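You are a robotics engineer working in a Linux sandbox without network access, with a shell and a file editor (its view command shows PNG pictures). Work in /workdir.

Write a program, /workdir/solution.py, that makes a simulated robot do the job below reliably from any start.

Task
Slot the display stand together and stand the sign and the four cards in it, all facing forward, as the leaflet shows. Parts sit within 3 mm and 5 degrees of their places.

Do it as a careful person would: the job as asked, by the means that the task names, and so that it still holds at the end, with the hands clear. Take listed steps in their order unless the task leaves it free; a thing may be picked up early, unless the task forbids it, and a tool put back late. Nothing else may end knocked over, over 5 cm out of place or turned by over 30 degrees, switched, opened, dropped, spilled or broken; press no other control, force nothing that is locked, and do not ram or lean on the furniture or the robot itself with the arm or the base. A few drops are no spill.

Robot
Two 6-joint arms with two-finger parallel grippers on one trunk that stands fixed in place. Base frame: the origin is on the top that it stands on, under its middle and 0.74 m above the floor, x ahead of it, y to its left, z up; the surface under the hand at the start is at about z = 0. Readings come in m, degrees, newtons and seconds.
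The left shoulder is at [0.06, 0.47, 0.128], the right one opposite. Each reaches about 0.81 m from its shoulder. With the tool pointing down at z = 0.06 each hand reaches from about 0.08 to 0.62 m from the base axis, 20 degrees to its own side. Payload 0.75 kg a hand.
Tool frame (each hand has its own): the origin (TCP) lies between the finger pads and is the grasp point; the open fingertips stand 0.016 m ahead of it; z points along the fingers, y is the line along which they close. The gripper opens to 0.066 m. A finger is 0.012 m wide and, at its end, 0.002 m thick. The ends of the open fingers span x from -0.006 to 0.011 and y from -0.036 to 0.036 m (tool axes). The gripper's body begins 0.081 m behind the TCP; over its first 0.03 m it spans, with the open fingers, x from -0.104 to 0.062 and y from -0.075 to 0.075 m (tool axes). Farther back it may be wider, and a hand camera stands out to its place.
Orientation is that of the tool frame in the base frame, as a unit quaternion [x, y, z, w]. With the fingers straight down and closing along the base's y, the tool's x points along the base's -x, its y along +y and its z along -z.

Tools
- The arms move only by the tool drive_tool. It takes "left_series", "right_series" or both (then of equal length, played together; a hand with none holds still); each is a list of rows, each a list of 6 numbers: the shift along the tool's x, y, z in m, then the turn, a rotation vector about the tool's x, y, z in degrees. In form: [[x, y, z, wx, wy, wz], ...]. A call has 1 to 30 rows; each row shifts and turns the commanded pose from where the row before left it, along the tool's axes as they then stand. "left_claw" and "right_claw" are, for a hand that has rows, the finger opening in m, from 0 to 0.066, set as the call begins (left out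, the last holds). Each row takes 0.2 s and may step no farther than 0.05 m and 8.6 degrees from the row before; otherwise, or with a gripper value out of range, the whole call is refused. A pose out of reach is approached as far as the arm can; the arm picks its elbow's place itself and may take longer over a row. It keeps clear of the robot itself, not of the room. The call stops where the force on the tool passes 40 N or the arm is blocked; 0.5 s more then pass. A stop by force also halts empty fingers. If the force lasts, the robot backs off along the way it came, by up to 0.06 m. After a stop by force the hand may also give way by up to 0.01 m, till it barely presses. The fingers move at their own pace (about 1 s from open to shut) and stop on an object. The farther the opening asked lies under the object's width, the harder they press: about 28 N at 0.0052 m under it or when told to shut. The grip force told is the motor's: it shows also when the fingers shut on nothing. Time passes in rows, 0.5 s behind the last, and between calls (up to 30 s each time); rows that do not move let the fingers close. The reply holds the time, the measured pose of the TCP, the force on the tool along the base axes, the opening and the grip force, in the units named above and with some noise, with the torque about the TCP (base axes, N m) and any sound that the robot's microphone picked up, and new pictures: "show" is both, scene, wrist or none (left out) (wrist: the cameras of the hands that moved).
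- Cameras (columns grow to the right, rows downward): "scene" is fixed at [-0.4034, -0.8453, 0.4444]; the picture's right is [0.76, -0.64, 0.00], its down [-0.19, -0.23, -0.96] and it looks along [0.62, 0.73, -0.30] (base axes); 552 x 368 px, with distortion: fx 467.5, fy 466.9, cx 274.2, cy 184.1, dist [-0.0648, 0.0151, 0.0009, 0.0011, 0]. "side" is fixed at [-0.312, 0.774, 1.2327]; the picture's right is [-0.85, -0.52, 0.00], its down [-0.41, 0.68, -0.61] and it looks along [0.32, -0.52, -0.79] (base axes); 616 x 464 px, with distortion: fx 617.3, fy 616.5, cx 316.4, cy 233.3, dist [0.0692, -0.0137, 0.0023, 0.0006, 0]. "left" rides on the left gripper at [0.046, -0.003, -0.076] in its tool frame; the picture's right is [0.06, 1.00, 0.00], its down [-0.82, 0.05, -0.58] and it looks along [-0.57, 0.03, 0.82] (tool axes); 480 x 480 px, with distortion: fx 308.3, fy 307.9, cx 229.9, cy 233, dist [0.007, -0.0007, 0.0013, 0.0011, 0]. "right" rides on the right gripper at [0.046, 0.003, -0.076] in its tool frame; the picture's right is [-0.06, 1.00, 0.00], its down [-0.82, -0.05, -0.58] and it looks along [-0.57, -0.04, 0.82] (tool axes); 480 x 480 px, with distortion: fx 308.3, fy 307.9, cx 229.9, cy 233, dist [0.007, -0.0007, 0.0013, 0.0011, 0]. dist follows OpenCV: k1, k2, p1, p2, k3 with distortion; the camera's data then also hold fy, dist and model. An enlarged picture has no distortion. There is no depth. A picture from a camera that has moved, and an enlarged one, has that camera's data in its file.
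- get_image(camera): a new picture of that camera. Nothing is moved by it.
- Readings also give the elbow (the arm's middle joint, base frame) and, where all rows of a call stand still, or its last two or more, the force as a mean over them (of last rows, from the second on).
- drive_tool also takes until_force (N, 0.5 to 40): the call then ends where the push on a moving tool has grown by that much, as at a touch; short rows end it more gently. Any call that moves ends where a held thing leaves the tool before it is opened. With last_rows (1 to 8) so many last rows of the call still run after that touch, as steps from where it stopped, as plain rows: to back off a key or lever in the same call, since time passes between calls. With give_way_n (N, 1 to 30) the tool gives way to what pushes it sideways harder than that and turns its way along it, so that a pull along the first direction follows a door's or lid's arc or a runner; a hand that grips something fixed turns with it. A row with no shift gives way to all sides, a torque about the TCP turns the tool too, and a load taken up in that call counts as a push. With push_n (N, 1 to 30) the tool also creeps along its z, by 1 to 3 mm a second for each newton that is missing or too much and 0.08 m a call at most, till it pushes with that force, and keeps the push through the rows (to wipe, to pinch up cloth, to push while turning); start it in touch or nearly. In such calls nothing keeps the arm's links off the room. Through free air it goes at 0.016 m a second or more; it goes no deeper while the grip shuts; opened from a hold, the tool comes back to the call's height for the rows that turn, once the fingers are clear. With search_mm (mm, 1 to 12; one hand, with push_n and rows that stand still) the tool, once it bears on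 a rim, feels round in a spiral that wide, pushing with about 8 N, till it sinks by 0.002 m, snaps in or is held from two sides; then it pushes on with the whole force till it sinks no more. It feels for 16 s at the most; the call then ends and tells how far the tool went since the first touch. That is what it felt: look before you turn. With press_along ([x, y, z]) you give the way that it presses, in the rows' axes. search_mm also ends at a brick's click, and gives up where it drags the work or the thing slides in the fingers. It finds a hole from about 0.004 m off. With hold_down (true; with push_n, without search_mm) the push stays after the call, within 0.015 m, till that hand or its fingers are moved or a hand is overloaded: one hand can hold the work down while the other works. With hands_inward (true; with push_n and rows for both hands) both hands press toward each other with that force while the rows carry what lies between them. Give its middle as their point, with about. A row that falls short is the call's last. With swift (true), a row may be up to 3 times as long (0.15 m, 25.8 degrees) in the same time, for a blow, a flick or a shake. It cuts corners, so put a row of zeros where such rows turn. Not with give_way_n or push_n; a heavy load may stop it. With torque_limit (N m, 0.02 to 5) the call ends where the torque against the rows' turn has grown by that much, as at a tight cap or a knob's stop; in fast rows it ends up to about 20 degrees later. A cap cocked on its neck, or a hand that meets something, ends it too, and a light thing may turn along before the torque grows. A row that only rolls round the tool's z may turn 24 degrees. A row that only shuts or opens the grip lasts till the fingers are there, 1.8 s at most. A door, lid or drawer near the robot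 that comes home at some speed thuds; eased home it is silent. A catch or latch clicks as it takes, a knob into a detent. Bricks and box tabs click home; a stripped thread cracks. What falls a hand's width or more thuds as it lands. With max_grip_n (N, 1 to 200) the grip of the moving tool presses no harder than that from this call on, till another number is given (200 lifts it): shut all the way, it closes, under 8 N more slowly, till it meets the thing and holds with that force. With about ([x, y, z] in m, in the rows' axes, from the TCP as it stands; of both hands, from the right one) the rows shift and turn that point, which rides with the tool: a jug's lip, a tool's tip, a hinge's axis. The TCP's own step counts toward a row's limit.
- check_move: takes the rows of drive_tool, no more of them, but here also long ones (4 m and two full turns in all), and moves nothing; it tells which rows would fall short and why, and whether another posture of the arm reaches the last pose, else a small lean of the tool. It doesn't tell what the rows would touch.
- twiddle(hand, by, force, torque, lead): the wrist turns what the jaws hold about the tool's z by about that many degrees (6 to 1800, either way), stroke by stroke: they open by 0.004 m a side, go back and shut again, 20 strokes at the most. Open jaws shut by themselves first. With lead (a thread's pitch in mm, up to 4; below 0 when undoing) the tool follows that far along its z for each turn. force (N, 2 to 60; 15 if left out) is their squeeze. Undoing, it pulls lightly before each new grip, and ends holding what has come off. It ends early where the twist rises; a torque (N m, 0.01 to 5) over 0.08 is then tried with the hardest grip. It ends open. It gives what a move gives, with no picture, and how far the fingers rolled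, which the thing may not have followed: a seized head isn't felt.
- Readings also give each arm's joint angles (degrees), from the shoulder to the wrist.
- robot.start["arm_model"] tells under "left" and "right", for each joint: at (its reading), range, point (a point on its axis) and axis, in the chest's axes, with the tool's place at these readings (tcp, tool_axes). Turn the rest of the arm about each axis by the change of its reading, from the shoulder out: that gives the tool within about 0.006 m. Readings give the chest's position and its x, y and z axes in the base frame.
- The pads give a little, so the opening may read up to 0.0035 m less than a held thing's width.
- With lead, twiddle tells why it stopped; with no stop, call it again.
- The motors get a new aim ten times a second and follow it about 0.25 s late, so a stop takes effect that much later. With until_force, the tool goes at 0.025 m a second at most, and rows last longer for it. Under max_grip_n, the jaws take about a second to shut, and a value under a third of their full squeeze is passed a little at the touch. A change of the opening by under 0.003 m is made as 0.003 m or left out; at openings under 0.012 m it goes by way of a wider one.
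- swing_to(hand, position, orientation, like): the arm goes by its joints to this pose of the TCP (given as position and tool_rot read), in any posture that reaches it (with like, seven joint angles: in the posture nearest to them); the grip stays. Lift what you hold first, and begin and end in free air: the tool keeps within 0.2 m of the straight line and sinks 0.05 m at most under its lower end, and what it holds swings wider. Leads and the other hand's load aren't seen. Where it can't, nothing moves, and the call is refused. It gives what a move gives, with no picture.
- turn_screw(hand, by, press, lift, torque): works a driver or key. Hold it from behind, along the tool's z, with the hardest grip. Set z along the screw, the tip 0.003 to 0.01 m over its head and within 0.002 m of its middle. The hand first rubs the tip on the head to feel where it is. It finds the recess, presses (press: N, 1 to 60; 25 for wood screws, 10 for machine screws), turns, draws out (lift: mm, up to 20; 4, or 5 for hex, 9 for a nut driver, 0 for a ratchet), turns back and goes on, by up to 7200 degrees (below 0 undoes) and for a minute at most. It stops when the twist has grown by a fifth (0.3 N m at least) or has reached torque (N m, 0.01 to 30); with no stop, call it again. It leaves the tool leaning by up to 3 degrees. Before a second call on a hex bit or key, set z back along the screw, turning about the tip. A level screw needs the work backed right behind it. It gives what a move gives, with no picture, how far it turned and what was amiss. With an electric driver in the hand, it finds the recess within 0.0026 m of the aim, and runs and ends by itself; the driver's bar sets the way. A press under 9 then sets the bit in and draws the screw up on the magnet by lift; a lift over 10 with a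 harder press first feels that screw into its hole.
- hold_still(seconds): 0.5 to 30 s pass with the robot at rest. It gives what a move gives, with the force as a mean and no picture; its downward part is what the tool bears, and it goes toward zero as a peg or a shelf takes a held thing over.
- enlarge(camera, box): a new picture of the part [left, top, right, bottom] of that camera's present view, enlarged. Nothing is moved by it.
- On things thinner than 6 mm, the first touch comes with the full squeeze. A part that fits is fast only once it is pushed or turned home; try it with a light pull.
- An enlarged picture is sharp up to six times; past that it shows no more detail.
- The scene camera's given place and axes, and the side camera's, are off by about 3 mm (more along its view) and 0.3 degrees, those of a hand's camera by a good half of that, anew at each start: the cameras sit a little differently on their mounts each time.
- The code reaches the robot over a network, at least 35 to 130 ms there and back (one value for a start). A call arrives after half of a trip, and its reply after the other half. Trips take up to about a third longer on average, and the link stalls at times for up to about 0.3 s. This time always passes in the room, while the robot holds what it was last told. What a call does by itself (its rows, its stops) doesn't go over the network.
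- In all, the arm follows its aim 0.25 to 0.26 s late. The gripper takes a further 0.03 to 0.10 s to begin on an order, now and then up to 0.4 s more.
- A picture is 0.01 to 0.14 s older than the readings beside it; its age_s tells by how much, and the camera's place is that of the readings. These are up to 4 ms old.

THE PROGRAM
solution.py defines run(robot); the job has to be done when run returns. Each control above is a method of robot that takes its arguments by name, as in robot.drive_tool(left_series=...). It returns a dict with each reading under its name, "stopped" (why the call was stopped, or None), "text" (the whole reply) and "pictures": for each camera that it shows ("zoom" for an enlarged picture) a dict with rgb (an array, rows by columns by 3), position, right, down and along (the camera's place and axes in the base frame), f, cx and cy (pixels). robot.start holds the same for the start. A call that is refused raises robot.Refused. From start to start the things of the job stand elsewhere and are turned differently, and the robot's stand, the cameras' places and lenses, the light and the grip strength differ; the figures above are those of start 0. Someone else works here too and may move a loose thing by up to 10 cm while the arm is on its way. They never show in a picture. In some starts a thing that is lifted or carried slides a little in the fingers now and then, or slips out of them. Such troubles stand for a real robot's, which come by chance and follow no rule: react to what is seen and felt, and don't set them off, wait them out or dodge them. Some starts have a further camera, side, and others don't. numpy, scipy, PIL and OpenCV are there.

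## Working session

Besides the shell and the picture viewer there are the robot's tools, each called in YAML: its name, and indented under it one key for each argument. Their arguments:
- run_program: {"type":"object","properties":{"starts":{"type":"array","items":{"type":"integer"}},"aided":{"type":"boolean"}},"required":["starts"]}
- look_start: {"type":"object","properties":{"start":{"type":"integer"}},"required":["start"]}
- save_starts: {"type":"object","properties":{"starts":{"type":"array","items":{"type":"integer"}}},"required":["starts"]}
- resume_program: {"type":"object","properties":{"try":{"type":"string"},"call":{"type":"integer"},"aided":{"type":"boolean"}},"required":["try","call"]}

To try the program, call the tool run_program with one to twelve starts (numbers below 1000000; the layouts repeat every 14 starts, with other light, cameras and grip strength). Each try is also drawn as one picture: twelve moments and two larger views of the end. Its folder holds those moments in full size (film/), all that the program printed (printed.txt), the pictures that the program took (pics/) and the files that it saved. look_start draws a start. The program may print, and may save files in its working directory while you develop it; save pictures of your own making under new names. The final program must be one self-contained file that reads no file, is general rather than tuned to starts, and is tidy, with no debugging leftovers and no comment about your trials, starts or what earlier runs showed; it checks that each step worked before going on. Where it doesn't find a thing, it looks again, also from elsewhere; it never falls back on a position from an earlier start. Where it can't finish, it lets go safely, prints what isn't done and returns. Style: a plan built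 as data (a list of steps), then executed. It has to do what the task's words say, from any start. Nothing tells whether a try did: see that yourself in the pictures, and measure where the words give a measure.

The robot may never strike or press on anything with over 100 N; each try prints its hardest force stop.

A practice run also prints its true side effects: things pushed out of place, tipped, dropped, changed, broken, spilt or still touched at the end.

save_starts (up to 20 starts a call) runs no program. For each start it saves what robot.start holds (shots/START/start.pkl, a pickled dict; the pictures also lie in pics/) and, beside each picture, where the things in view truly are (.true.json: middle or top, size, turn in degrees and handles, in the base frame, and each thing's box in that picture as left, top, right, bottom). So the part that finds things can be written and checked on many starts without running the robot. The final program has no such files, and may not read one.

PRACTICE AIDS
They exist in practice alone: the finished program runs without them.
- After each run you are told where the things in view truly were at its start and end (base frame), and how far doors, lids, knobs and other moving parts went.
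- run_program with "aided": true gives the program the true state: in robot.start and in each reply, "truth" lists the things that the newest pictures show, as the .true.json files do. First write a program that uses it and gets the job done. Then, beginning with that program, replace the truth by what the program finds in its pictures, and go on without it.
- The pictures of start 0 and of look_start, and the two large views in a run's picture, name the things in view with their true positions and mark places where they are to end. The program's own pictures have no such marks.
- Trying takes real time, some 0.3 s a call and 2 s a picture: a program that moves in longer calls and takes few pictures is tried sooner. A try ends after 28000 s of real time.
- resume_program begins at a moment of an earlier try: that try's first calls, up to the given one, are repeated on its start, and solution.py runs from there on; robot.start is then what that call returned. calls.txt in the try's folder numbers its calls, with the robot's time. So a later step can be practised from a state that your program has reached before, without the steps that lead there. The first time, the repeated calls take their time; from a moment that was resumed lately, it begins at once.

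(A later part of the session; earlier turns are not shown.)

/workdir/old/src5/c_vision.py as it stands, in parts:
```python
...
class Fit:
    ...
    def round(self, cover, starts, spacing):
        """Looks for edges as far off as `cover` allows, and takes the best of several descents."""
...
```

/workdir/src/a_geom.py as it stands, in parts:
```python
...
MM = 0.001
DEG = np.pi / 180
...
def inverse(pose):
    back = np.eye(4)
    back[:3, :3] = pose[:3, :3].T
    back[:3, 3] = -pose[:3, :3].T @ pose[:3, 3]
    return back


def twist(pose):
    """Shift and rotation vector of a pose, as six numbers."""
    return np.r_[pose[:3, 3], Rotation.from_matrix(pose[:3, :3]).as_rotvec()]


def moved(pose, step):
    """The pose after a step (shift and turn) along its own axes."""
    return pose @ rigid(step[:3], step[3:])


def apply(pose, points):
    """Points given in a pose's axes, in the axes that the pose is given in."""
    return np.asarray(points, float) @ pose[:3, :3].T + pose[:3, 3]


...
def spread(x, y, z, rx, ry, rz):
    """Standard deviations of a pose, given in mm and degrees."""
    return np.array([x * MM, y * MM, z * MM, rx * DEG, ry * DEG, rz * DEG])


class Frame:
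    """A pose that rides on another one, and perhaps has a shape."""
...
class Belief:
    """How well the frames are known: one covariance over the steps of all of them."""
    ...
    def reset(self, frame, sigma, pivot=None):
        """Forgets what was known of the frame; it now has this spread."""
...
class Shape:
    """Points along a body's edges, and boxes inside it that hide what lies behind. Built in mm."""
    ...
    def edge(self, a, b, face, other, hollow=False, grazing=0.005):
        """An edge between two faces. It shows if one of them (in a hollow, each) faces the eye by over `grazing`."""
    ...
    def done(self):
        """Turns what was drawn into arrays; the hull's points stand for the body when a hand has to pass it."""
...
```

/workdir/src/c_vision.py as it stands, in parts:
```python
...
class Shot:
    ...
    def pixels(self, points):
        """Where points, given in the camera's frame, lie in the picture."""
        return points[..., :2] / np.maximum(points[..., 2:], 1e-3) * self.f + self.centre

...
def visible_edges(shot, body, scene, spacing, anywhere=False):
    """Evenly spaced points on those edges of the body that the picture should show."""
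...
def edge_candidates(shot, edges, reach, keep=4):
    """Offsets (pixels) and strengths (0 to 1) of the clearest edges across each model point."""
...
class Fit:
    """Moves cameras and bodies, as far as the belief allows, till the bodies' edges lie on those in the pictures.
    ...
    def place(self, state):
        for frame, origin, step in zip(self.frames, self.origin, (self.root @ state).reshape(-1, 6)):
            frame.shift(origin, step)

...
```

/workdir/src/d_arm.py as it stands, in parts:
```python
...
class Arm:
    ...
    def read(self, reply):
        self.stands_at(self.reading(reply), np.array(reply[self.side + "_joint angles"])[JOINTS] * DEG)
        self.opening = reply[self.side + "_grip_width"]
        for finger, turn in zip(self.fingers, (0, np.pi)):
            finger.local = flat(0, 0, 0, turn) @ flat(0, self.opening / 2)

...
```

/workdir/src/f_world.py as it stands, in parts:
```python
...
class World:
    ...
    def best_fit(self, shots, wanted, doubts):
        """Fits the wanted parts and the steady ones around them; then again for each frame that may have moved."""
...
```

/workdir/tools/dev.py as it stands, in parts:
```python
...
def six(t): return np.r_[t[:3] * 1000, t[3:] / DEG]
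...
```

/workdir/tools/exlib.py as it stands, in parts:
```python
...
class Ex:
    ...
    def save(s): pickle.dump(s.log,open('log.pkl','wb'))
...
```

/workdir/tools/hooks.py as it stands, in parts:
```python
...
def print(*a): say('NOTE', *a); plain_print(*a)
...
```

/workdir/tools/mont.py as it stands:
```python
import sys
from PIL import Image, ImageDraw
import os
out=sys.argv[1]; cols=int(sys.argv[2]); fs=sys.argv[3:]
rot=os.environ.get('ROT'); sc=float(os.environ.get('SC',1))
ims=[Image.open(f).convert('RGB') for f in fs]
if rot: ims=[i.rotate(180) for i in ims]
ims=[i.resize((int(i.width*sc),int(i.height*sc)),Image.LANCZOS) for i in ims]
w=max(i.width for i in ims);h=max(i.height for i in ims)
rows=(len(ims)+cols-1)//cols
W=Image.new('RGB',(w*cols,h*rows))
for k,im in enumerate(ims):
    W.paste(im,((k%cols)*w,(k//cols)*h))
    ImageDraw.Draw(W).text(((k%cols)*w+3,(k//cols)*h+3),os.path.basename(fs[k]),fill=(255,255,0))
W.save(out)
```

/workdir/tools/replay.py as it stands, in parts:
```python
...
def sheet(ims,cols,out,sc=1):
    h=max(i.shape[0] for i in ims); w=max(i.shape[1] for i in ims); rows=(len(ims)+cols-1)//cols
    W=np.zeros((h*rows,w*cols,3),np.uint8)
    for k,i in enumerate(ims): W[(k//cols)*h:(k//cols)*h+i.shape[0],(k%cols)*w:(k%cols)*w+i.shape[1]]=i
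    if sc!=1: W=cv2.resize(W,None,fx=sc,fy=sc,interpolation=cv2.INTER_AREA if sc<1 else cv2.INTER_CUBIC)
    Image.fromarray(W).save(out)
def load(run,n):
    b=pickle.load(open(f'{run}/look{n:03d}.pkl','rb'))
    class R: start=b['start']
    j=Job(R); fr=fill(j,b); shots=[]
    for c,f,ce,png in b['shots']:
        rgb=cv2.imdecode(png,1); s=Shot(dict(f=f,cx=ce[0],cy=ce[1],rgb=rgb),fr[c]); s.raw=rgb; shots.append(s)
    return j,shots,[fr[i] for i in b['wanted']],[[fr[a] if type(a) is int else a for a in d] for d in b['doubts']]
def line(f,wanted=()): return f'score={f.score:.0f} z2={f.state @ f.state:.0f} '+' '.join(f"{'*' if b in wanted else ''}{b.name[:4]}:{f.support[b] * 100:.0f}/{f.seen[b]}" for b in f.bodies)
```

```bash
cd /workdir && python3 tools/mont.py scratch/m.jpg 2 runs/027_start64/look0{18,19,21,22}.jpg; awk '/===== sign/,/attempt 1/' runs/027_start63/log.txt | cut -c1-200 | grep -v "grip\|move"
```

```text
[155] ===== sign
[157] look33 OK 1.5s z2=9 plin:66/46 chee:59/32 chee:64/22 ledg:73/59 ledg:66/65 ledg:70/60 *sign:77/57 yell:51/24 gree:55/21 mv [0.7, -1.0, 0.2, 0.1, -0.0, -0.1]
[169] look34 OK 2.3s z2=6 WIDE plin:60/29 chee:63/42 chee:70/54 ledg:64/78 ledg:65/173 *ledg:82/201 *sign:78/188 mv [0.4, 2.0, 1.9, 0.3, 0.3, 0.3]
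[169]   offset [-12.6, -4.8, 36.0, -0.1, 0.5, 0.4] inhand [-0.7, 2.6, 2.4, -0.1, 0.5, 0.3]
[173] look35 OK 2.2s z2=4 plin:31/26 chee:70/36 chee:71/61 ledg:60/88 ledg:60/179 *ledg:62/195 *sign:80/213 mv [0.2, -0.4, -0.1, -0.0, -0.1, -0.1]
[173]   offset [1.3, -2.0, 16.7, -0.5, -0.1, -0.3] inhand [-0.4, 2.6, 2.5, -0.2, 0.3, 0.3]
[175]   line_up [-0.3, -0.1, -0.0, -0.0, 0.1, 0.0] z 3.5
[176]   lower [-0.4, -0.3, 0.9, -0.9, 0.4, 0.3] goal z 106.4
[178]   line_up [0.2, 0.4, 0.1, 0.1, -0.1, 0.1] z -4.5
[179]   lower [-0.2, -0.4, -0.5, -1.2, 0.5, -0.1] goal z 105.4
[182] look36 OK 1.5s z2=5 plin:48/29 chee:68/37 chee:67/54 ledg:60/92 *ledg:62/182 ledg:67/166 *sign:77/173 mv [-0.2, 0.1, -0.2, -0.0, 0.1, 0.0]
[182]   offset [-0.6, -0.1, 3.7, 0.3, -0.0, 0.1] inhand [-0.7, 2.8, 2.3, -0.2, 0.5, 0.3]
[182]   enter True
[187] look37 OK 0.5s z2=9 plin:36/22 chee:74/37 chee:68/56 ledg:67/68 ledg:64/157 *ledg:58/148 *sign:76/204 mv [-0.0, -0.0, 0.2, 0.1, -5.0, 0.3]
[187]   offset [0.4, -0.4, -0.0, 0.1, -5.0, 0.2]
[187] ===== purple card
[190] look38 OK 2.7s z2=12 plin:57/27 chee:52/16 chee:56/26 ledg:74/49 ledg:73/40 ledg:50/13 yell:62/20 gree:78/34 pink:77/24 *purp:90/39 mv [1.3, -0.6, -1.3, -0.1, -0.5, 0.0]
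[199] look39 OK 1.7s z2=8 plin:50/34 chee:65/49 chee:66/96 ledg:67/140 *ledg:66/258 ledg:72/117 *purp:81/137 mv [-1.9, 1.0, 2.5, -0.2, 0.3, 0.1]
[199]   offset [-11.8, -6.5, 34.0, 1.5, 0.1, 0.2] inhand [-1.1, 0.5, 2.5, -0.2, 0.1, -0.0]
[203] look40 OK 2.1s z2=4 plin:57/36 chee:71/37 chee:65/84 ledg:68/127 *ledg:72/239 ledg:76/124 *purp:80/142 mv [-0.3, 0.5, 0.4, -0.0, -0.0, 0.2]
[203]   offset [0.0, -0.3, 18.2, 2.1, -0.1, 0.3] inhand [-1.2, 0.6, 2.6, -0.2, -0.1, 0.1]
[208]   line_up [-0.3, -0.1, -0.0, -0.0, 0.0, 0.2] z 4.1
[209]   lower [0.7, 0.9, 5.3, -0.1, -0.1, -0.2] goal z 76.4
[215]   line_up [-0.1, -0.5, -0.1, -0.1, 0.0, 0.0] z 2.0
[216]   lower [0.3, 0.7, 6.0, -0.3, 0.0, -0.0] goal z 75.4
[216]   line_up [-0.3, -0.3, -0.1, -0.1, 0.1, 0.0] z 2.0
[217]   lower [0.0, 0.8, 6.9, -0.2, 0.1, 0.1] goal z 74.4
[217]   line_up [0.0, -0.4, -0.1, -0.1, 0.0, -0.1] z 1.9
[218]   lower [-0.2, -0.8, 7.8, -0.6, 0.2, 0.1] goal z 73.4
[219]   line_up [-0.0, -0.4, -0.1, -0.1, 0.0, -0.1] z 1.9
[220]   lower [0.6, 1.9, 8.0, -0.3, -0.0, 0.2] goal z 72.4
[222]   line_up [0.3, 0.1, 0.0, 0.0, -0.0, -0.1] z 1.0
[223]   lower [-0.3, 0.6, 8.9, -0.5, 0.3, 0.1] goal z 71.4
[225] look41 OK 0.9s z2=33 WIDE plin:45/35 chee:77/31 chee:53/84 ledg:59/120 *ledg:68/228 ledg:71/132 *purp:78/143 mv [-0.9, -1.2, -0.4, -1.2, 0.2, 0.3]
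[225]   offset [-0.6, -0.3, 12.3, 0.3, 0.5, 0.5] inhand [-2.0, -0.4, 1.9, -1.1, 0.3, 0.3]
[225]   enter False
[231] look42 OK 0.9s z2=19 plin:55/37 chee:75/43 chee:65/86 ledg:65/124 *ledg:68/247 ledg:74/128 *purp:78/140 mv [-0.3, 0.1, -0.3, -0.2, 0.1, 0.1]
[231]   offset [-0.4, -2.1, 18.3, 1.9, 0.1, -0.1] inhand [-2.6, -0.4, 1.9, -1.5, 0.3, 0.4]
[232]   line_up [0.1, -0.4, -0.1, -0.1, -0.0, 0.1] z 5.8
[233]   lower [0.5, 0.8, 4.5, -0.1, 0.2, -0.0] goal z 76.4
[234]   line_up [-0.2, 0.1, 0.0, 0.0, 0.0, 0.0] z 1.4
[235]   lower [0.0, 0.7, 5.4, -0.2, 0.3, -0.0] goal z 75.4
[235]   line_up [0.0, -0.3, -0.1, -0.1, -0.0, 0.0] z 1.4
[236]   lower [0.0, 0.5, 6.3, -0.3, 0.2, -0.0] goal z 74.4
[236]   line_up [-0.0, -0.2, -0.0, -0.0, -0.0, 0.0] z 1.3
[237]   lower [0.0, 0.7, 7.3, -0.3, 0.2, -0.2] goal z 73.4
[237]   line_up [0.0, -0.3, -0.1, -0.1, -0.0, 0.2] z 1.3
[238]   lower [-0.1, 1.0, 8.2, -0.2, 0.3, -0.2] goal z 72.4
[238]   line_up [0.1, -0.6, -0.1, -0.1, -0.1, 0.2] z 1.2
[239]   lower [-0.1, 1.4, 9.0, -0.1, 0.4, -0.2] goal z 71.4
[241] look43 OK 0.9s z2=7 WIDE plin:66/35 chee:75/29 chee:68/86 ledg:63/119 *ledg:64/240 ledg:77/130 *purp:79/143 mv [0.1, -1.6, 0.9, -0.9, -0.2, 0.0]
[241]   offset [0.5, -1.4, 14.0, 1.0, -0.0, -0.1] inhand [-2.2, -1.9, 3.1, -2.3, -0.1, 0.5]
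[241]   enter False
[245] look44 OK 0.9s z2=10 plin:68/33 chee:74/44 chee:67/86 ledg:66/123 *ledg:63/238 ledg:74/128 *purp:79/138 mv [0.2, -1.0, 0.4, -0.5, -0.1, -0.1]
[245]   offset [0.4, -1.8, 19.1, 1.6, -0.1, -0.3] inhand [-2.0, -2.4, 3.4, -3.0, -0.2, 0.4]
[247]   line_up [0.3, 0.4, 0.1, 0.1, -0.0, -0.2] z 4.9
[248]   lower [0.4, 2.3, 5.7, -0.1, -0.0, 0.3] goal z 76.4
[250]   line_up [-0.3, -0.5, -0.1, -0.1, 0.1, -0.1] z 2.7
[251]   lower [0.2, 0.2, 6.5, -0.7, 0.3, 0.1] goal z 75.4
[251]   line_up [-0.2, 0.2, 0.1, 0.0, 0.1, -0.1] z 2.5
[252]   lower [1.0, 1.2, 7.4, -0.6, -0.0, -0.3] goal z 74.4
[255]   line_up [0.1, -0.2, -0.1, -0.0, -0.0, 0.1] z 1.7
[256]   lower [-0.0, 0.2, 7.9, -0.8, 0.2, -0.1] goal z 73.4
[256]   line_up [0.1, 0.2, 0.1, 0.0, -0.0, 0.1] z 1.9
[257]   lower [-0.1, 0.4, 8.8, -1.0, 0.4, -0.4] goal z 72.4
[258]   line_up [-0.2, 0.1, 0.0, 0.0, 0.0, 0.1] z 1.8
[259]   lower [-0.5, 0.9, 9.5, -0.9, 0.3, 0.3] goal z 71.4
[261] look45 OK 0.9s z2=38 WIDE plin:53/39 chee:71/30 chee:42/89 ledg:48/118 *ledg:57/226 ledg:64/130 *purp:78/141 mv [-1.0, -0.7, -1.2, -0.8, 0.4, -0.0]
[261]   offset [-0.6, 1.3, 12.1, 0.3, 0.7, 0.4] inhand [-2.6, -2.7, 2.2, -3.7, 0.3, 0.3]
[261]   enter False
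[265] look46 OK 1.2s z2=34 plin:59/34 chee:76/46 chee:63/90 ledg:65/124 *ledg:58/237 ledg:73/128 *purp:78/142 mv [-0.0, -0.1, 0.1, -0.0, 0.1, 0.2]
[265]   offset [-0.4, -4.1, 19.0, 1.7, 0.1, -0.2] inhand [-2.9, -3.6, 2.5, -3.9, 0.3, 0.4]
[267]   line_up [-0.3, 0.1, 0.0, 0.0, 0.1, -0.2] z 6.3
[268]   lower [0.7, 0.6, 4.5, -0.0, 0.3, -0.3] goal z 76.3
[274]   line_up [-0.3, 0.4, 0.1, 0.1, 0.0, 0.2] z 1.5
[275]   lower [-0.0, -1.0, 5.4, -0.3, 0.4, -0.2] goal z 75.3
[281]   line_up [-0.1, -0.2, -0.1, -0.0, -0.0, 0.2] z 1.2
[282]   lower [0.5, 0.7, 6.0, -0.1, 0.3, -0.2] goal z 74.3
[283]   line_up [-0.1, 0.6, 0.1, 0.1, -0.0, 0.2] z 0.8
[284]   lower [-0.3, -0.8, 6.6, -0.5, 0.4, -0.2] goal z 73.3
[286]   line_up [0.2, 0.2, 0.0, 0.0, -0.1, 0.1] z 0.7
[287]   lower [0.1, 1.1, 7.5, -0.2, 0.4, 0.2] goal z 72.3
[288]   line_up [0.2, 0.3, 0.1, 0.1, -0.0, -0.1] z 0.6
[289]   lower [0.2, 0.3, 8.6, -0.3, 0.4, -0.2] goal z 71.3
[291] look47 OK 1.7s z2=10 WIDE plin:70/37 chee:80/32 chee:64/86 ledg:58/119 *ledg:56/220 ledg:75/131 *purp:76/140 mv [-0.7, -1.4, -0.2, -1.0, 0.5, 0.4]
[291]   offset [0.2, -2.3, 11.9, 0.6, 0.9, 0.1] inhand [-3.3, -5.1, 2.1, -4.9, 0.8, 0.9]
[291]   enter False
[291] NOTE purple card, attempt 1: the purple card does not go in
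```

View /workdir/scratch/m.jpg

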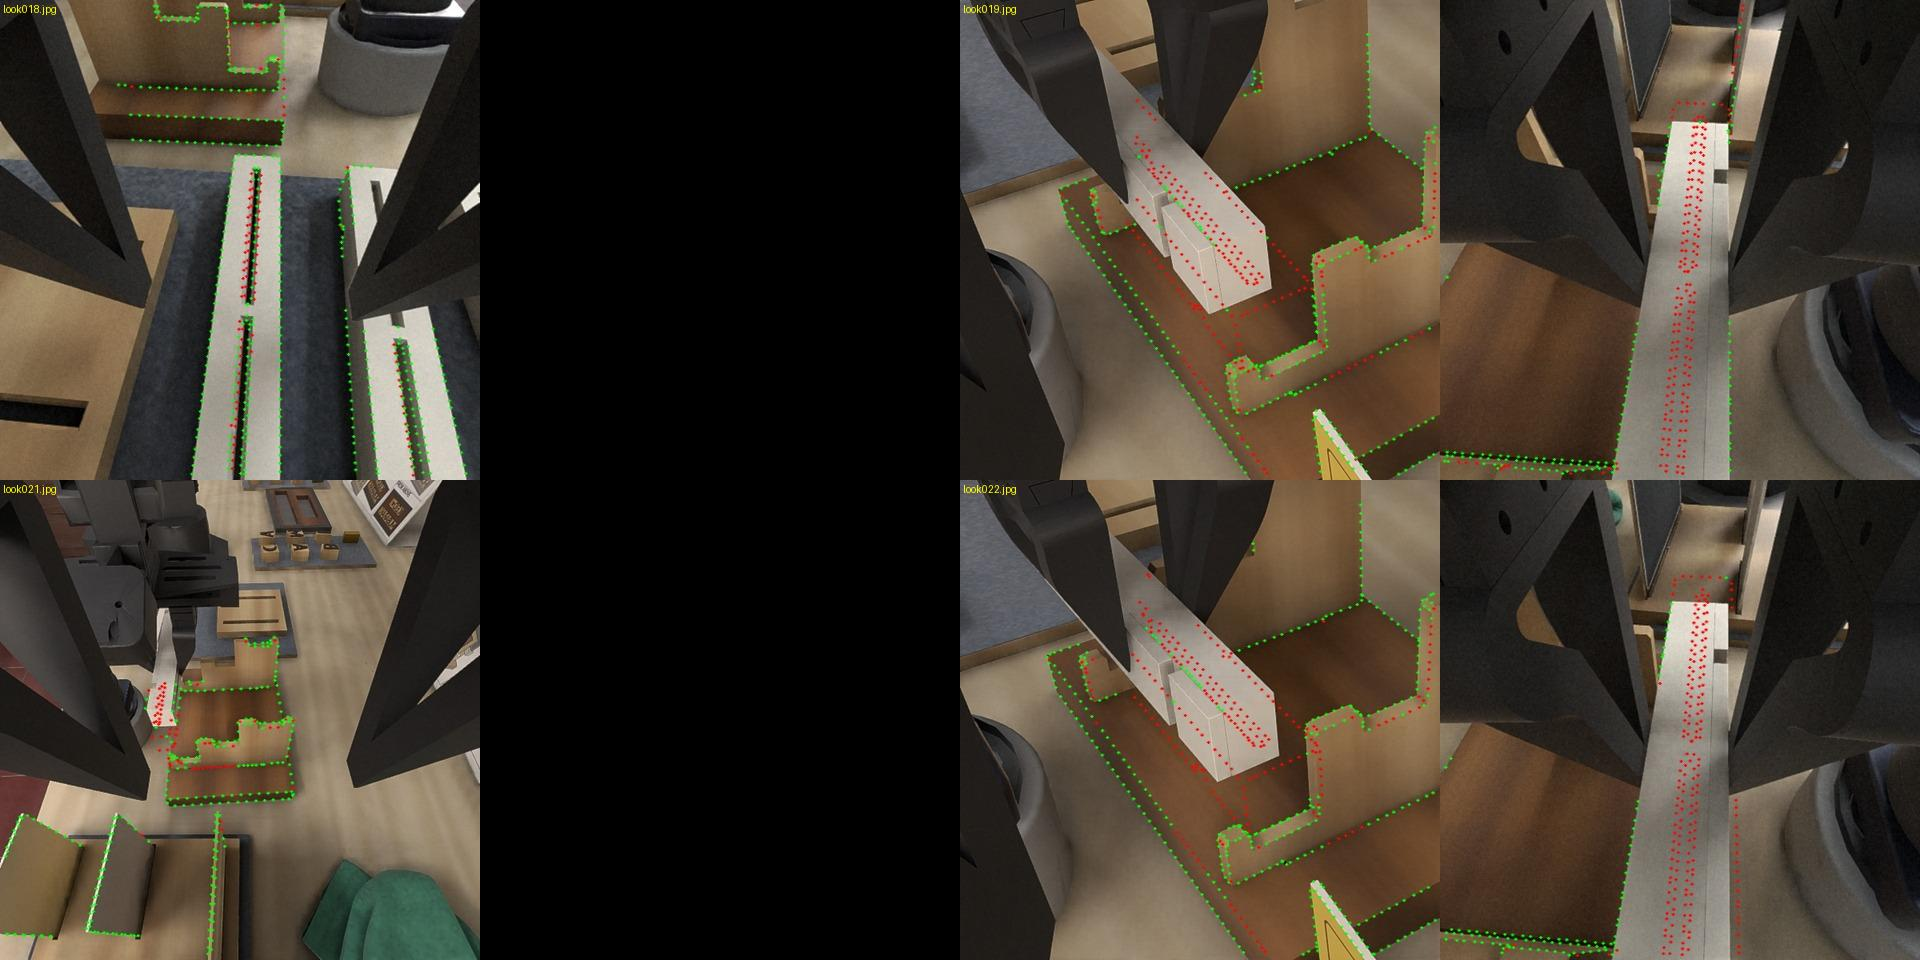

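```bash
cd /workdir && python3 tools/mont.py scratch/m.jpg 2 runs/027_start63/look0{40,41,43,47}.jpg
```

```text
(no output)
```

View /workdir/scratch/m.jpg

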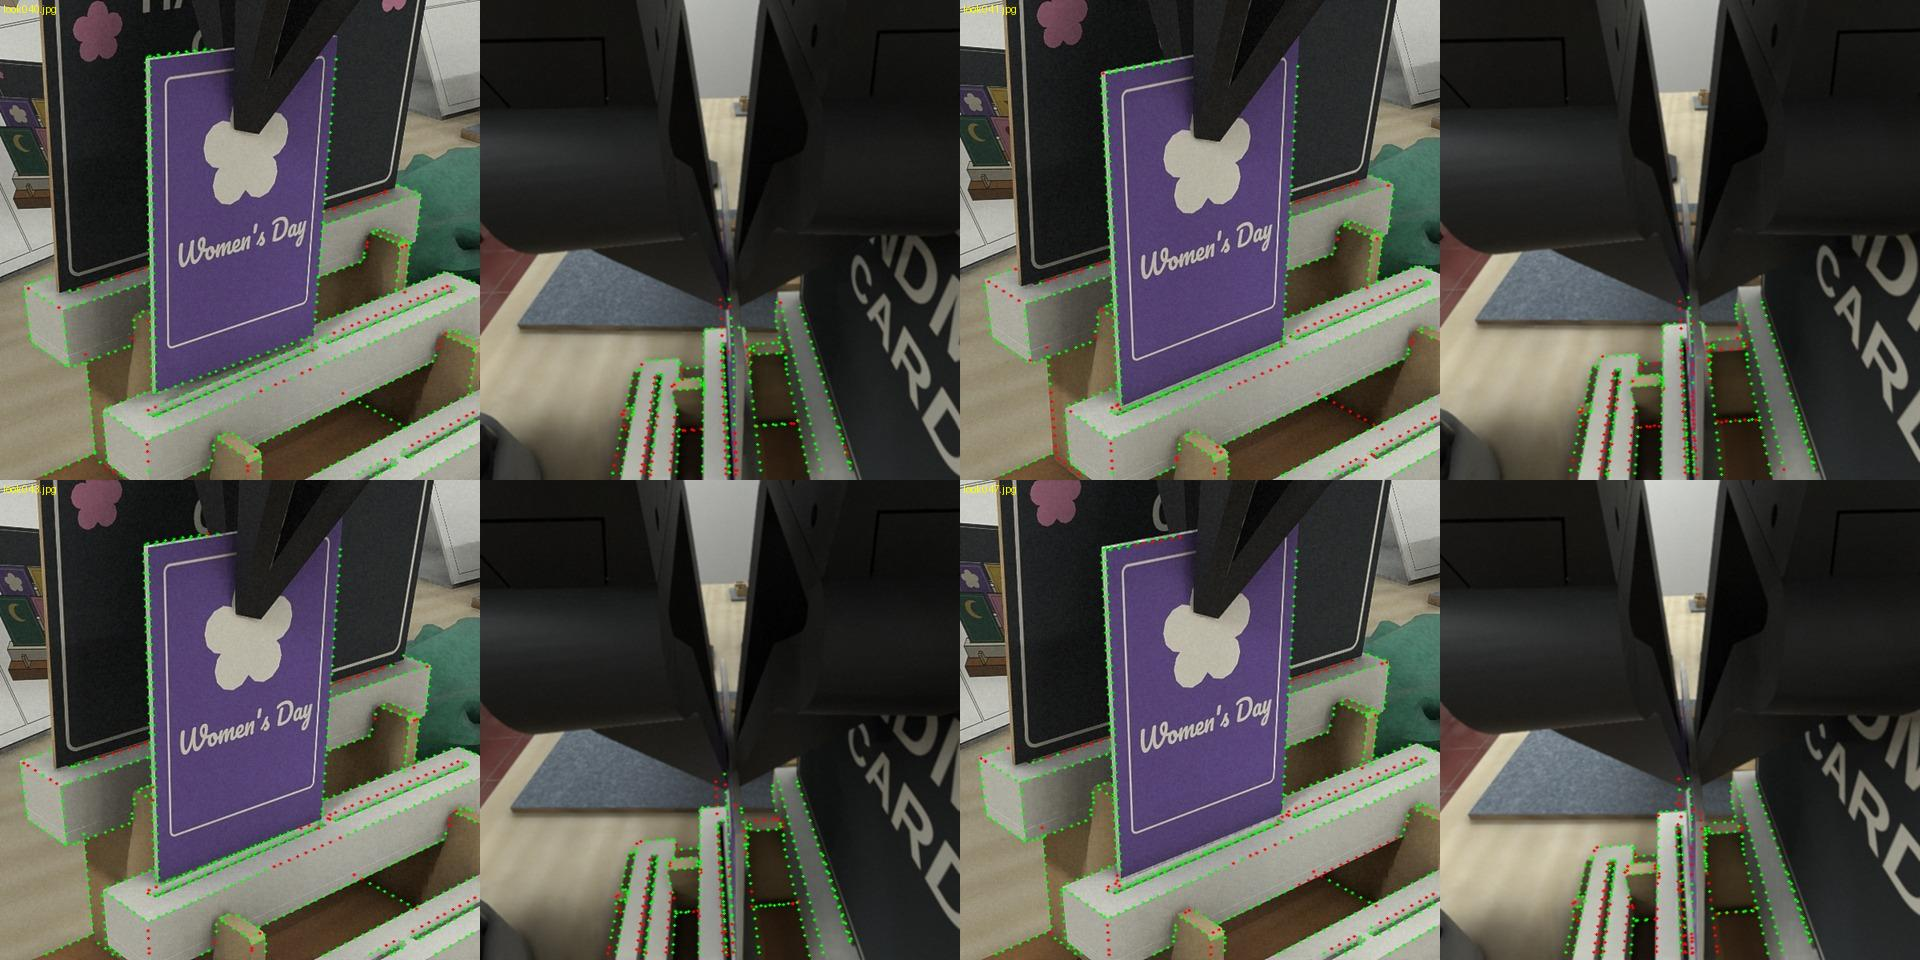

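```bash
cd /workdir && cat > scratch/z.py <<'E'
import sys
exec(open('/workdir/tools/replay.py').read())
run=sys.argv[1]; ims=[]
def draw(s,bodies,scene,box,k):
    x0,y0,w,h=box
    im=cv2.resize(s.raw[y0:y0+h,x0:x0+w],None,fx=k,fy=k,interpolation=cv2.INTER_CUBIC).copy()
    for b in bodies:
        e=visible_edges(s,b,scene,9)
        for u in e['pixels']:
            cv2.circle(im,tuple(np.int32(np.round(((u-(x0,y0))+.5)*k))),2,(255,0,0) if 'card' in b.name or 'sign' in b.name else (0,200,0),-1)
    return im[::-1,::-1]
for n in map(int,sys.argv[2:]):
    j,shots,wanted,doubts=load(run,n)
    f=j.world.best_fit(shots,wanted,doubts); print(n,line(f,wanted)); f.place(f.state)
    ims.append(draw(shots[0],f.bodies,j.world.scene,(140,50,240,130),4))
    ims.append(draw(shots[1],f.bodies,j.world.scene,(170,20,120,170),4))
    a=j.arms['right']; print(' mount',six(twist(inverse(a.mount)@a.camera.local)),'err',a.joints.errors/DEG, 'hand',six(twist(a.hand.local)))
    print(' card in cam', apply(inverse(a.camera.pose)@wanted[0].pose,[[0,0,0],[0,0,.1]])*1000)
H=[np.concatenate([np.pad(ims[i],((0,160),(0,0),(0,0))),ims[i+1]],1) for i in range(0,len(ims),2)]
Image.fromarray(np.concatenate(H,0)).save('/workdir/scratch/m.jpg',quality=92)
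E
python3 scratch/z.py runs/027_start63 39 40; tail -3 runs/027_start63/log.txt | cut -c1-250; tail -2 runs/026_start49/log.txt | cut -c1-200
```

```text
39 score=207 z2=8 plin:50/34 chee:65/49 chee:66/96 ledg:67/140 *ledg:66/258 ledg:72/117 *purp:81/137
 mount [-0.67 -2.33 -1.25 -0.18  0.04  0.04] err [-0.26 -0.06 -0.47  1.56 -0.08 -0.41] hand [ 0.19  0.01  0.18 -0.13 -0.06 -0.07]
 card in cam [[  0.32 -76.74 150.90]
 [  1.96   0.39  87.27]]
40 score=215 z2=4 plin:57/36 chee:71/37 chee:65/84 ledg:68/127 *ledg:72/239 ledg:76/124 *purp:80/142
 mount [-0.69 -2.39 -1.18 -0.18  0.04  0.04] err [-0.25 -0.06 -0.49  1.56 -0.06 -0.41] hand [-0.02  0.10  0.07 -0.20 -0.06 -0.07]
 card in cam [[  0.38 -76.52 150.85]
 [  2.25   0.58  87.19]]
[1124] NOTE Not done: sign, purple card, yellow card, green card, pink card
[1124] left errors [ 0.16 -0.26 -0.13 -0.72  0.56 -0.87] mount [ 0.15  0.22 -0.42  0.17  0.13  0.10] bias [-0.35 -0.01 -0.14  0.31  0.04 -0.42 -0.18 -0.16  0.06  0.26  0.16 -0.17]
[1124] right errors [-0.12 -0.05 -0.17  1.39 -0.56 -0.17] mount [-0.61 -1.63 -2.33 -0.09  0.00  0.02] bias [-0.26 -0.01 -0.37  0.83  0.68 -0.46  0.12  0.53  0.55  0.23  0.55 -0.00]
[380] left errors [-0.12 -0.07  0.12 -0.58  0.36 -1.13] mount [-0.04  2.41  1.64 -0.09  0.03 -0.01] bias [-0.11  0.11 -0.02  0.16  0.22 -0.16  0.14  0.01 -0.17  0.58  0.19 -0.17]
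[380] right errors [-0.46 -0.34 -0.19  1.56 -0.20 -0.38] mount [ 1.30  2.16 -2.93  0.05  0.15  0.07] bias [ 0.12  0.10  0.33  0.24 -0.02 -0.08  0.03 -0.22  0.26  0.01  0.26  0.00]
```

View /workdir/scratch/m.jpg

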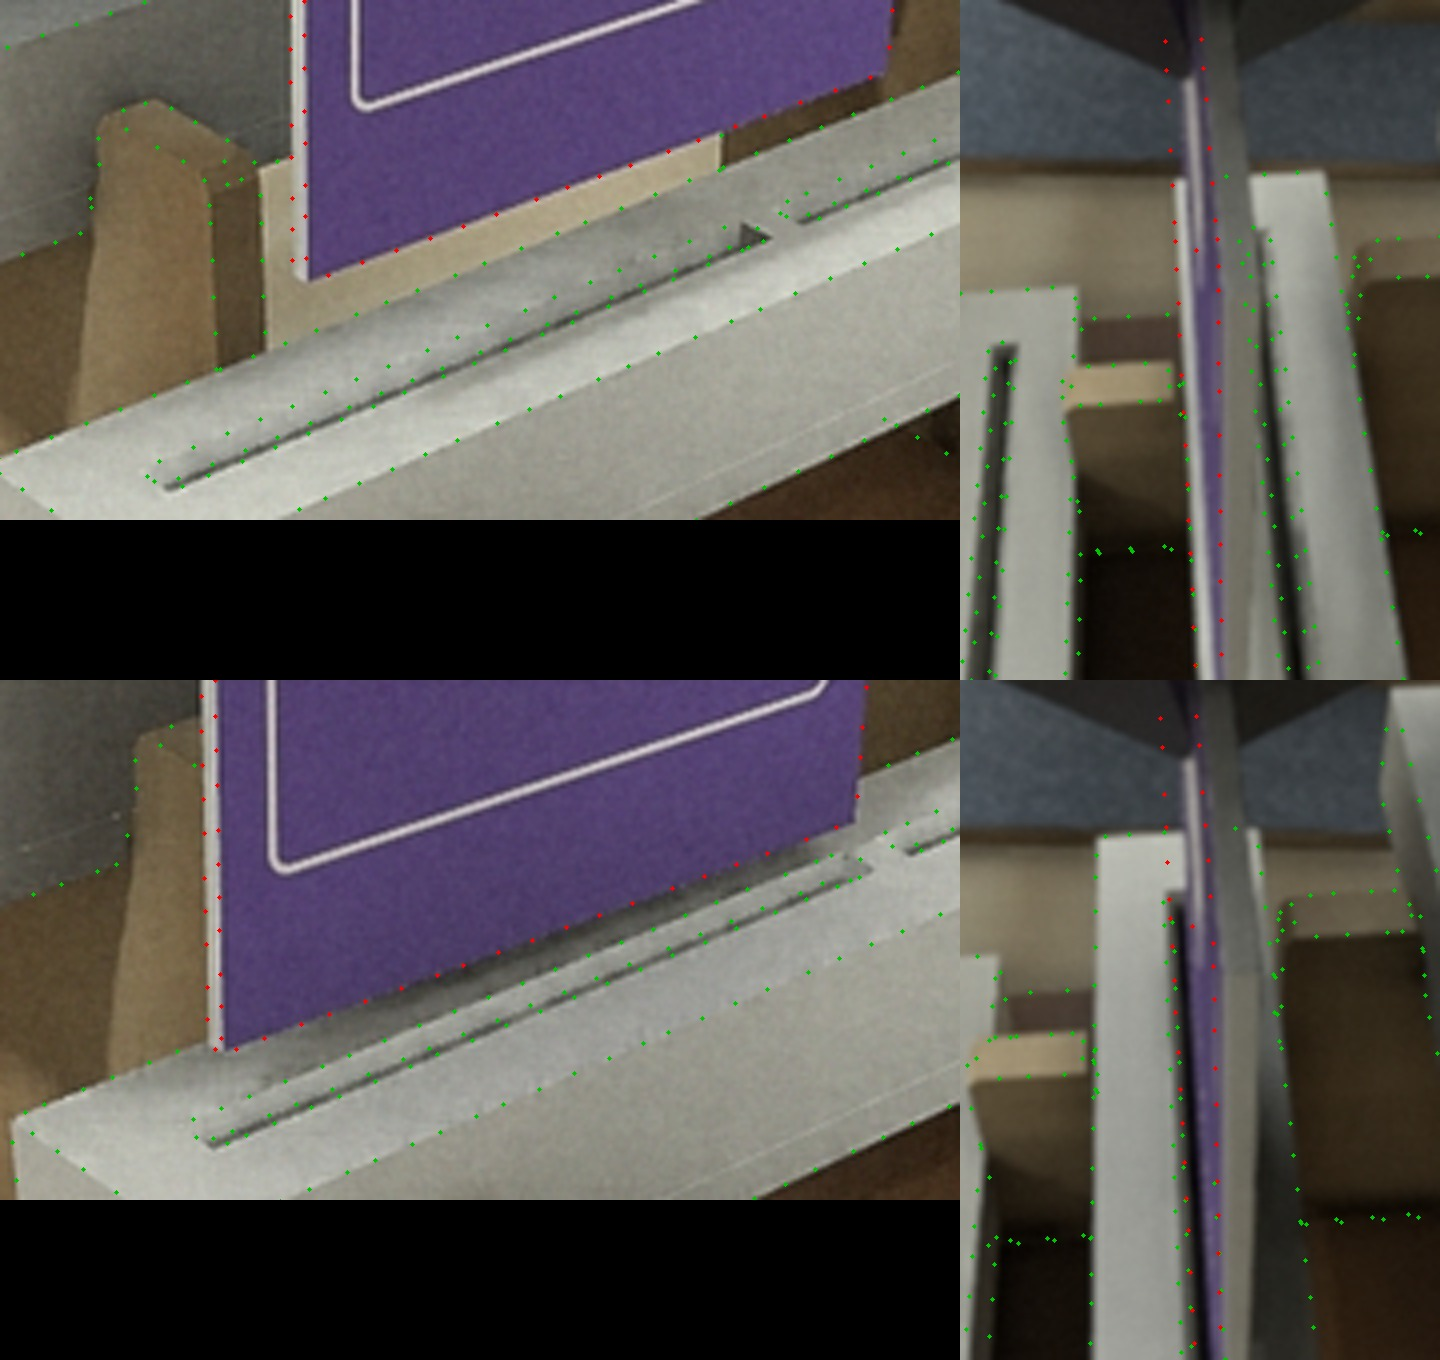

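```bash
cd /workdir && python3 - <<'E'
from PIL import Image
import numpy as np
ims=[np.array(Image.open(f'/workdir/runs/{r}/pics/000_{s}.png').convert('RGB')) for r,s in(('027_start63','right'),('026_start49','right'),('027_start64','left'))]
Image.fromarray(np.concatenate(ims,1)).save('/workdir/scratch/m.jpg',quality=92)
E
cat runs/027_start63/pics/000_right.json | tr -d ' \n' | cut -c1-600; echo; cat runs/027_start63/pics/003_zoom.json | tr -d ' \n' | cut -c1-500
```

```text
{"position":[0.2754,-0.4144,0.3619],"right":[0.0601,0.9982,-0.0035],"down":[0.8199,-0.0473,0.5704],"along":[0.5693,-0.0371,-0.8213],"f":308.3,"cx":229.9,"cy":233.0,"fy":307.9,"dist":[0.007,-0.0007,0.0013,0.0011,0],"model":"radial","age_s":0.04}

{"position":[0.0445,0.0262,0.3155],"right":[-0.0592,0.9983,0.004],"down":[0.8131,0.0459,0.5802],"along":[0.579,0.0376,-0.8145],"f":309.2,"cx":230.5,"cy":233.7,"age_s":0.013}
```

View /workdir/scratch/m.jpg

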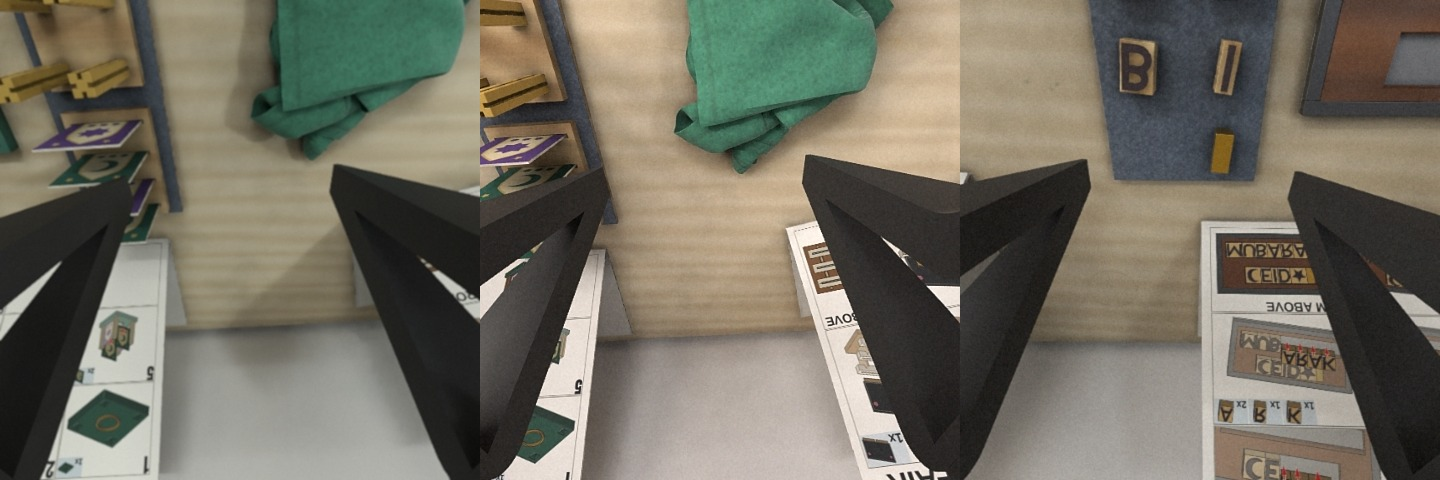

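```bash
cd /workdir && cat > scratch/fing.py <<'E'
exec(open('/workdir/tools/replay.py').read())
out={}
for run in sorted(glob.glob('/workdir/runs/02[67]_start*')):
    for n in (1,5):
        j,shots,wanted,doubts=load(run,n); s=shots[0]
        a=[a for a in j.arms.values() if a.camera is s.camera][0]
        # warp onto the pad planes with the nominal mount
        X,Z=np.meshgrid(np.arange(-25,35,.125),np.arange(-60,25,.125))
        for sg in(-1,1):
            P=np.stack([X,0*X+33*sg,Z],-1)*MM
            u=s.pixels(apply(inverse(a.mount),P))
            im=cv2.remap(s.raw,np.float32(u),None,cv2.INTER_LINEAR)
            out.setdefault((a.side,sg),[]).append(im.astype(np.float32))
ims=[]
for k,v in out.items():
    m=np.clip(np.median(v,0)*1.5,0,255).astype(np.uint8).copy(); print(k,len(v))
    for x in range(-20,35,10): cv2.line(m,((x+25)*8,0),((x+25)*8,679),(255,0,0) if x==0 else (90,90,255),1)
    for z in range(-60,25,10): cv2.line(m,(0,(z+60)*8),(479,(z+60)*8),(255,0,0) if z==0 else (90,90,255),1)
    ims.append(m)
sheet(ims,4,'/workdir/scratch/m.jpg')
E
python3 scratch/fing.py
```

```text
('left', -1) 24
('left', 1) 24
('right', -1) 24
('right', 1) 24
```

View /workdir/scratch/m.jpg

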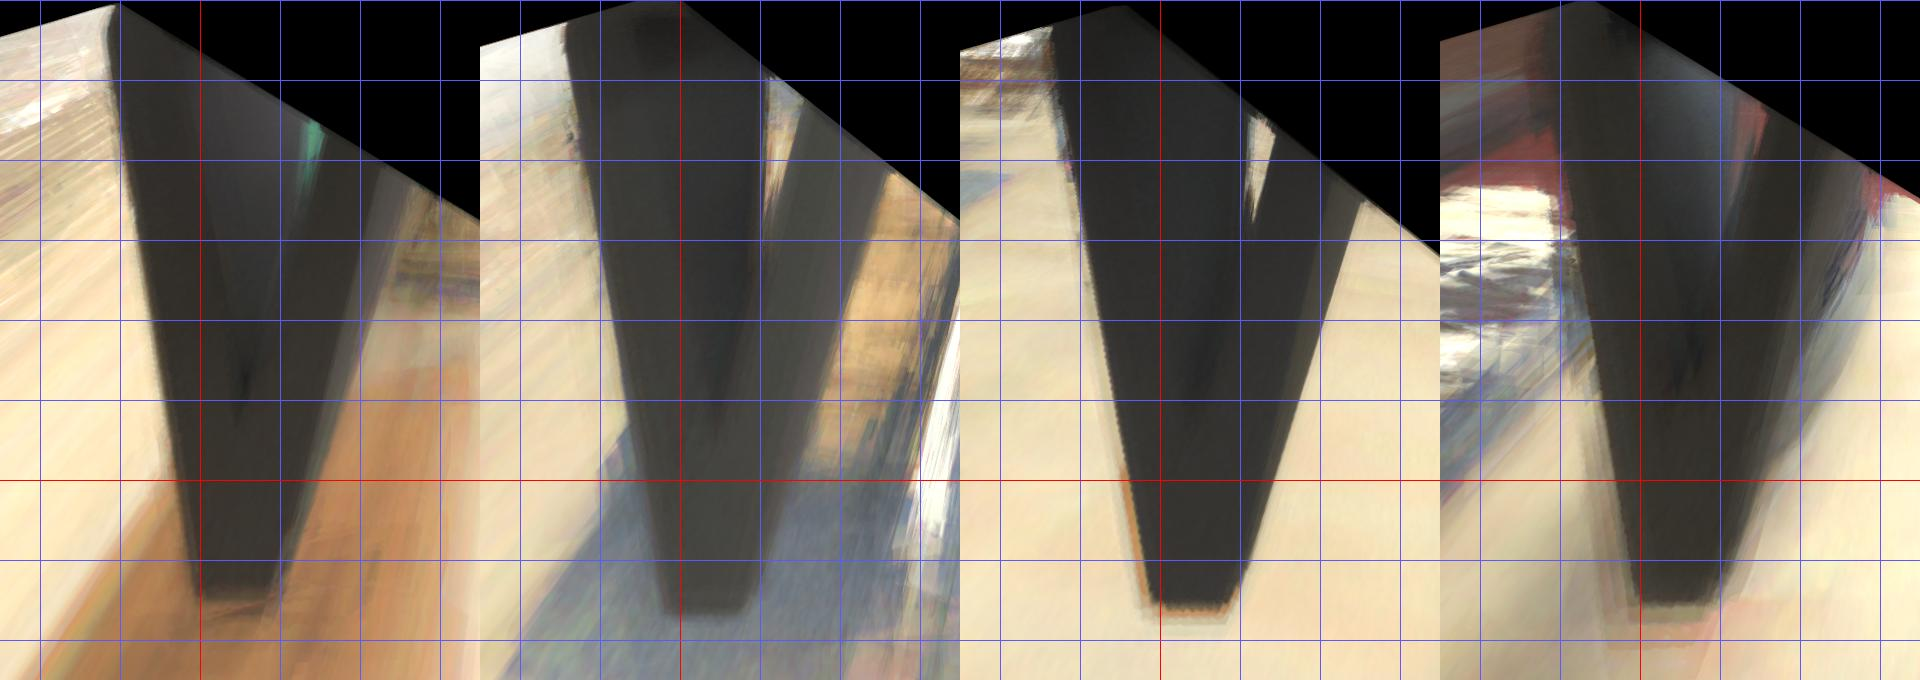

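```bash
cd /workdir && cat > scratch/fing2.py <<'E'
exec(open('/workdir/tools/replay.py').read())
from scipy.optimize import least_squares
def lines(p,half=33):
    a0,a1,b0,b1,t0,t1,tip=p; L=45
    return [[(a0,sg*half,tip),(a0+a1*L,sg*half,tip-L)] for sg in(-1,1)]+[[(a0,sg*half,tip),(a0+9,sg*half,tip)] for sg in(-1,1)]+[[(b0,sg*(half+t0),tip-1),(b0+b1*L,sg*(half+t0+t1*L),tip-1-L)] for sg in(-1,1)]
def shape(p):
    s=Shape()
    for a,b in lines(p): s.edge(a,b,(0,0,-1),(0,0,-1),grazing=-1)
    return s.done()
p0=np.array([-1,-.19,9,.2,2,.2,16.]); data=[]
for run in sorted(glob.glob('/workdir/runs/02[67]_start*')):
    for n in range(1,8):
        j,shots,wanted,doubts=load(run,n); s=shots[0]
        a=[a for a in j.arms.values() if a.camera is s.camera][0]
        B=Belief(); hand=Frame(None,np.eye(4)); cam=B.reset(Frame(hand,a.mount.copy()),spread(2,2,2,.2,.2,.2)); s.camera=cam
        jaws=B.reset(Frame(hand,np.eye(4),shape(p0)),spread(.5,.02,.5,.02,1,.02))
        f=Fit(B,[s],[jaws],[]).run(40); f.place(f.state)
        e=visible_edges(s,jaws,[],6); o,st=edge_candidates(s,e,np.full(len(e['index']),5.))
        ok=st[:,0]>.6
        data.append((run[-2:].strip('t'),a.side,a.mount,s.f,s.centre,(e['pixels']+o[:,:1]*e['normal'])[ok],jaws.shape.number[e['index']][ok],f.support[jaws]))
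pickle.dump(data,open('/workdir/scratch/fing.pkl','wb'))
E
time python3 scratch/fing2.py; cat > scratch/fing3.py <<'E'
exec(open('/workdir/tools/replay.py').read())
from scipy.optimize import least_squares
_s=open('/workdir/scratch/fing2.py').read(); exec(_s[_s.index('def lines'):_s.index('def shape')])
data=pickle.load(open('/workdir/scratch/fing.pkl','rb'))
print('support',np.percentile([d[7] for d in data],[0,5,25,50,100]))
SG=spread(1.7,1.7,1.7,.17,.17,.17)
def res(d,p,z):
    run,side,mount,f,c,px,num,_=d
    P=apply(inverse(moved(mount,z*SG)),np.array(lines(p)).reshape(-1,3)*MM); u=(P[:,:2]/P[:,2:]*f+c).reshape(-1,2,2)
    t=u[:,1]-u[:,0]; n=t[:,::-1]*[1,-1]/np.linalg.norm(t,axis=1)[:,None]
    return np.sum((px-u[num,0])*n[num],1)
def solve(d,p): return least_squares(lambda z:np.r_[res(d,p,z)/.3*.4,z],np.zeros(6),loss='soft_l1').x
p=np.array([-1,-.19,9,.2,2,.2,16.])
for it in range(4):
    Z=[solve(d,p) for d in data]
    # joint gauss-newton with schur
    H=np.diag([0,0,0,0,4,30,0.])+1e-6*np.eye(7); g=H@(np.array([-1,-.19,9,.2,2,.2,16.])-p)
    for d,z in zip(data,Z):
        r=res(d,p,z); w=1/(1+(r/.4)**2)*(.4/.3)**2
        A=np.array([(res(d,p+1e-4*e,z)-r)/1e-4 for e in np.eye(7)]).T; Bz=np.array([(res(d,p,z+1e-4*e)-r)/1e-4 for e in np.eye(6)]).T
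        C=np.linalg.inv(Bz.T*w@Bz+np.eye(6)); K=A.T*w@Bz
        H=H+(A.T*w@A-K@C@K.T)/4; g=g+(-A.T@(w*r)+K@C@(Bz.T@(w*r)+z))/4
    p=p+np.linalg.solve(H,g); print(p.round(3).tolist(),'rms',np.median(np.abs(np.concatenate([res(d,p,solve(d,p)) for d in data[::7]]))))
out={}
for d in data:
    z=solve(d,p); cam=moved(d[2],z*SG)
    # sideways error at the pads and 0.1 m ahead, as the nominal camera would see them
    e=apply(d[2]@inverse(cam),[[0,0,0],[0,0,.1]])[:,1]*1000
    out.setdefault((d[0],d[1]),[]).append(np.r_[six(z*SG)[:3],e])
for k,v in out.items():
    if k[1]=='right': print(k,np.mean(v,0),'sd',np.std(v,0)[3:])
print('mean',[np.mean([np.mean(v,0) for k,v in out.items() if k[1]==s],0) for s in('left','right')])
E
python3 scratch/fing3.py
```

```text
support [ 0.60  0.60  0.62  0.66  0.81]
[-0.986, -0.167, 8.757, 0.23, 2.004, 0.309, 16.781] rms 0.1393839641943484
[-0.94, -0.17, 9.047, 0.228, 1.784, 0.329, 16.215] rms 0.12160403301231115
[-0.952, -0.171, 9.121, 0.232, 1.659, 0.314, 16.059] rms 0.12621041260717236
[-0.957, -0.171, 9.142, 0.234, 1.632, 0.307, 16.009] rms 0.13107601111929057
('14', 'right') [ 0.76 -0.50  0.19 -1.55 -2.36] sd [ 0.04  0.50]
('43', 'right') [ 0.89 -0.06 -1.07 -1.26 -1.80] sd [ 0.04  0.25]
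('44', 'right') [-0.24 -1.21 -0.70 -0.34 -1.06] sd [ 0.05  0.21]
('45', 'right') [-0.79  1.27 -2.89  0.50  0.28] sd [ 0.04  0.27]
('46', 'right') [-0.63 -1.49 -0.62  0.22 -0.28] sd [ 0.05  0.08]
('47', 'right') [-0.96  0.84 -1.08  0.68  0.32] sd [ 0.05  0.15]
('48', 'right') [-1.09  0.37  0.70  0.93  0.48] sd [ 0.05  0.29]
('49', 'right') [ 0.63  2.41 -3.30 -1.18 -1.70] sd [ 0.03  0.34]
('5', 'right') [-0.02  0.15 -2.09 -0.70 -1.46] sd [ 0.03  0.07]
('50', 'right') [-2.20  0.15  0.54  2.25  2.29] sd [ 0.04  0.06]
('51', 'right') [-1.00  1.35  0.74  0.98  0.98] sd [ 0.05  0.20]
('52', 'right') [-0.49 -0.43  2.40  0.18 -0.44] sd [ 0.04  0.21]
('53', 'right') [-1.52  0.96  0.55  1.51  1.39] sd [ 0.05  0.25]
('54', 'right') [ 0.06 -2.32  4.09 -0.37 -0.59] sd [ 0.04  0.12]
('55', 'right') [-0.49  0.27  0.62  0.19 -0.11] sd [ 0.03  0.37]
('56', 'right') [ 1.14 -0.08  0.07 -1.90 -2.80] sd [ 0.07  0.13]
('57', 'right') [-1.10  0.42  1.85  1.03  1.00] sd [ 0.04  0.12]
('58', 'right') [ 0.48  1.35  4.02 -0.60 -1.04] sd [ 0.07  0.38]
('59', 'right') [-0.68 -0.45  0.03  0.53  0.33] sd [ 0.01  0.10]
('60', 'right') [ 0.63  1.04 -1.69 -1.08 -1.78] sd [ 0.05  0.17]
('61', 'right') [-2.23  1.26 -1.47  2.10  1.76] sd [ 0.03  0.05]
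('62', 'right') [-0.58  1.90  0.71  0.73  0.65] sd [ 0.03  0.28]
('63', 'right') [-0.08 -1.50 -1.50 -0.22 -0.41] sd [ 0.07  0.23]
('64', 'right') [-0.29 -0.82 -2.46 -0.15 -0.60] sd [ 0.04  0.21]
mean [array([ 0.87, -0.02,  0.05, -0.75, -0.58]), array([-0.41,  0.21, -0.10,  0.10, -0.29])]
real	0m7.753s
user	0m7.753s
sys	0m0.132s
```

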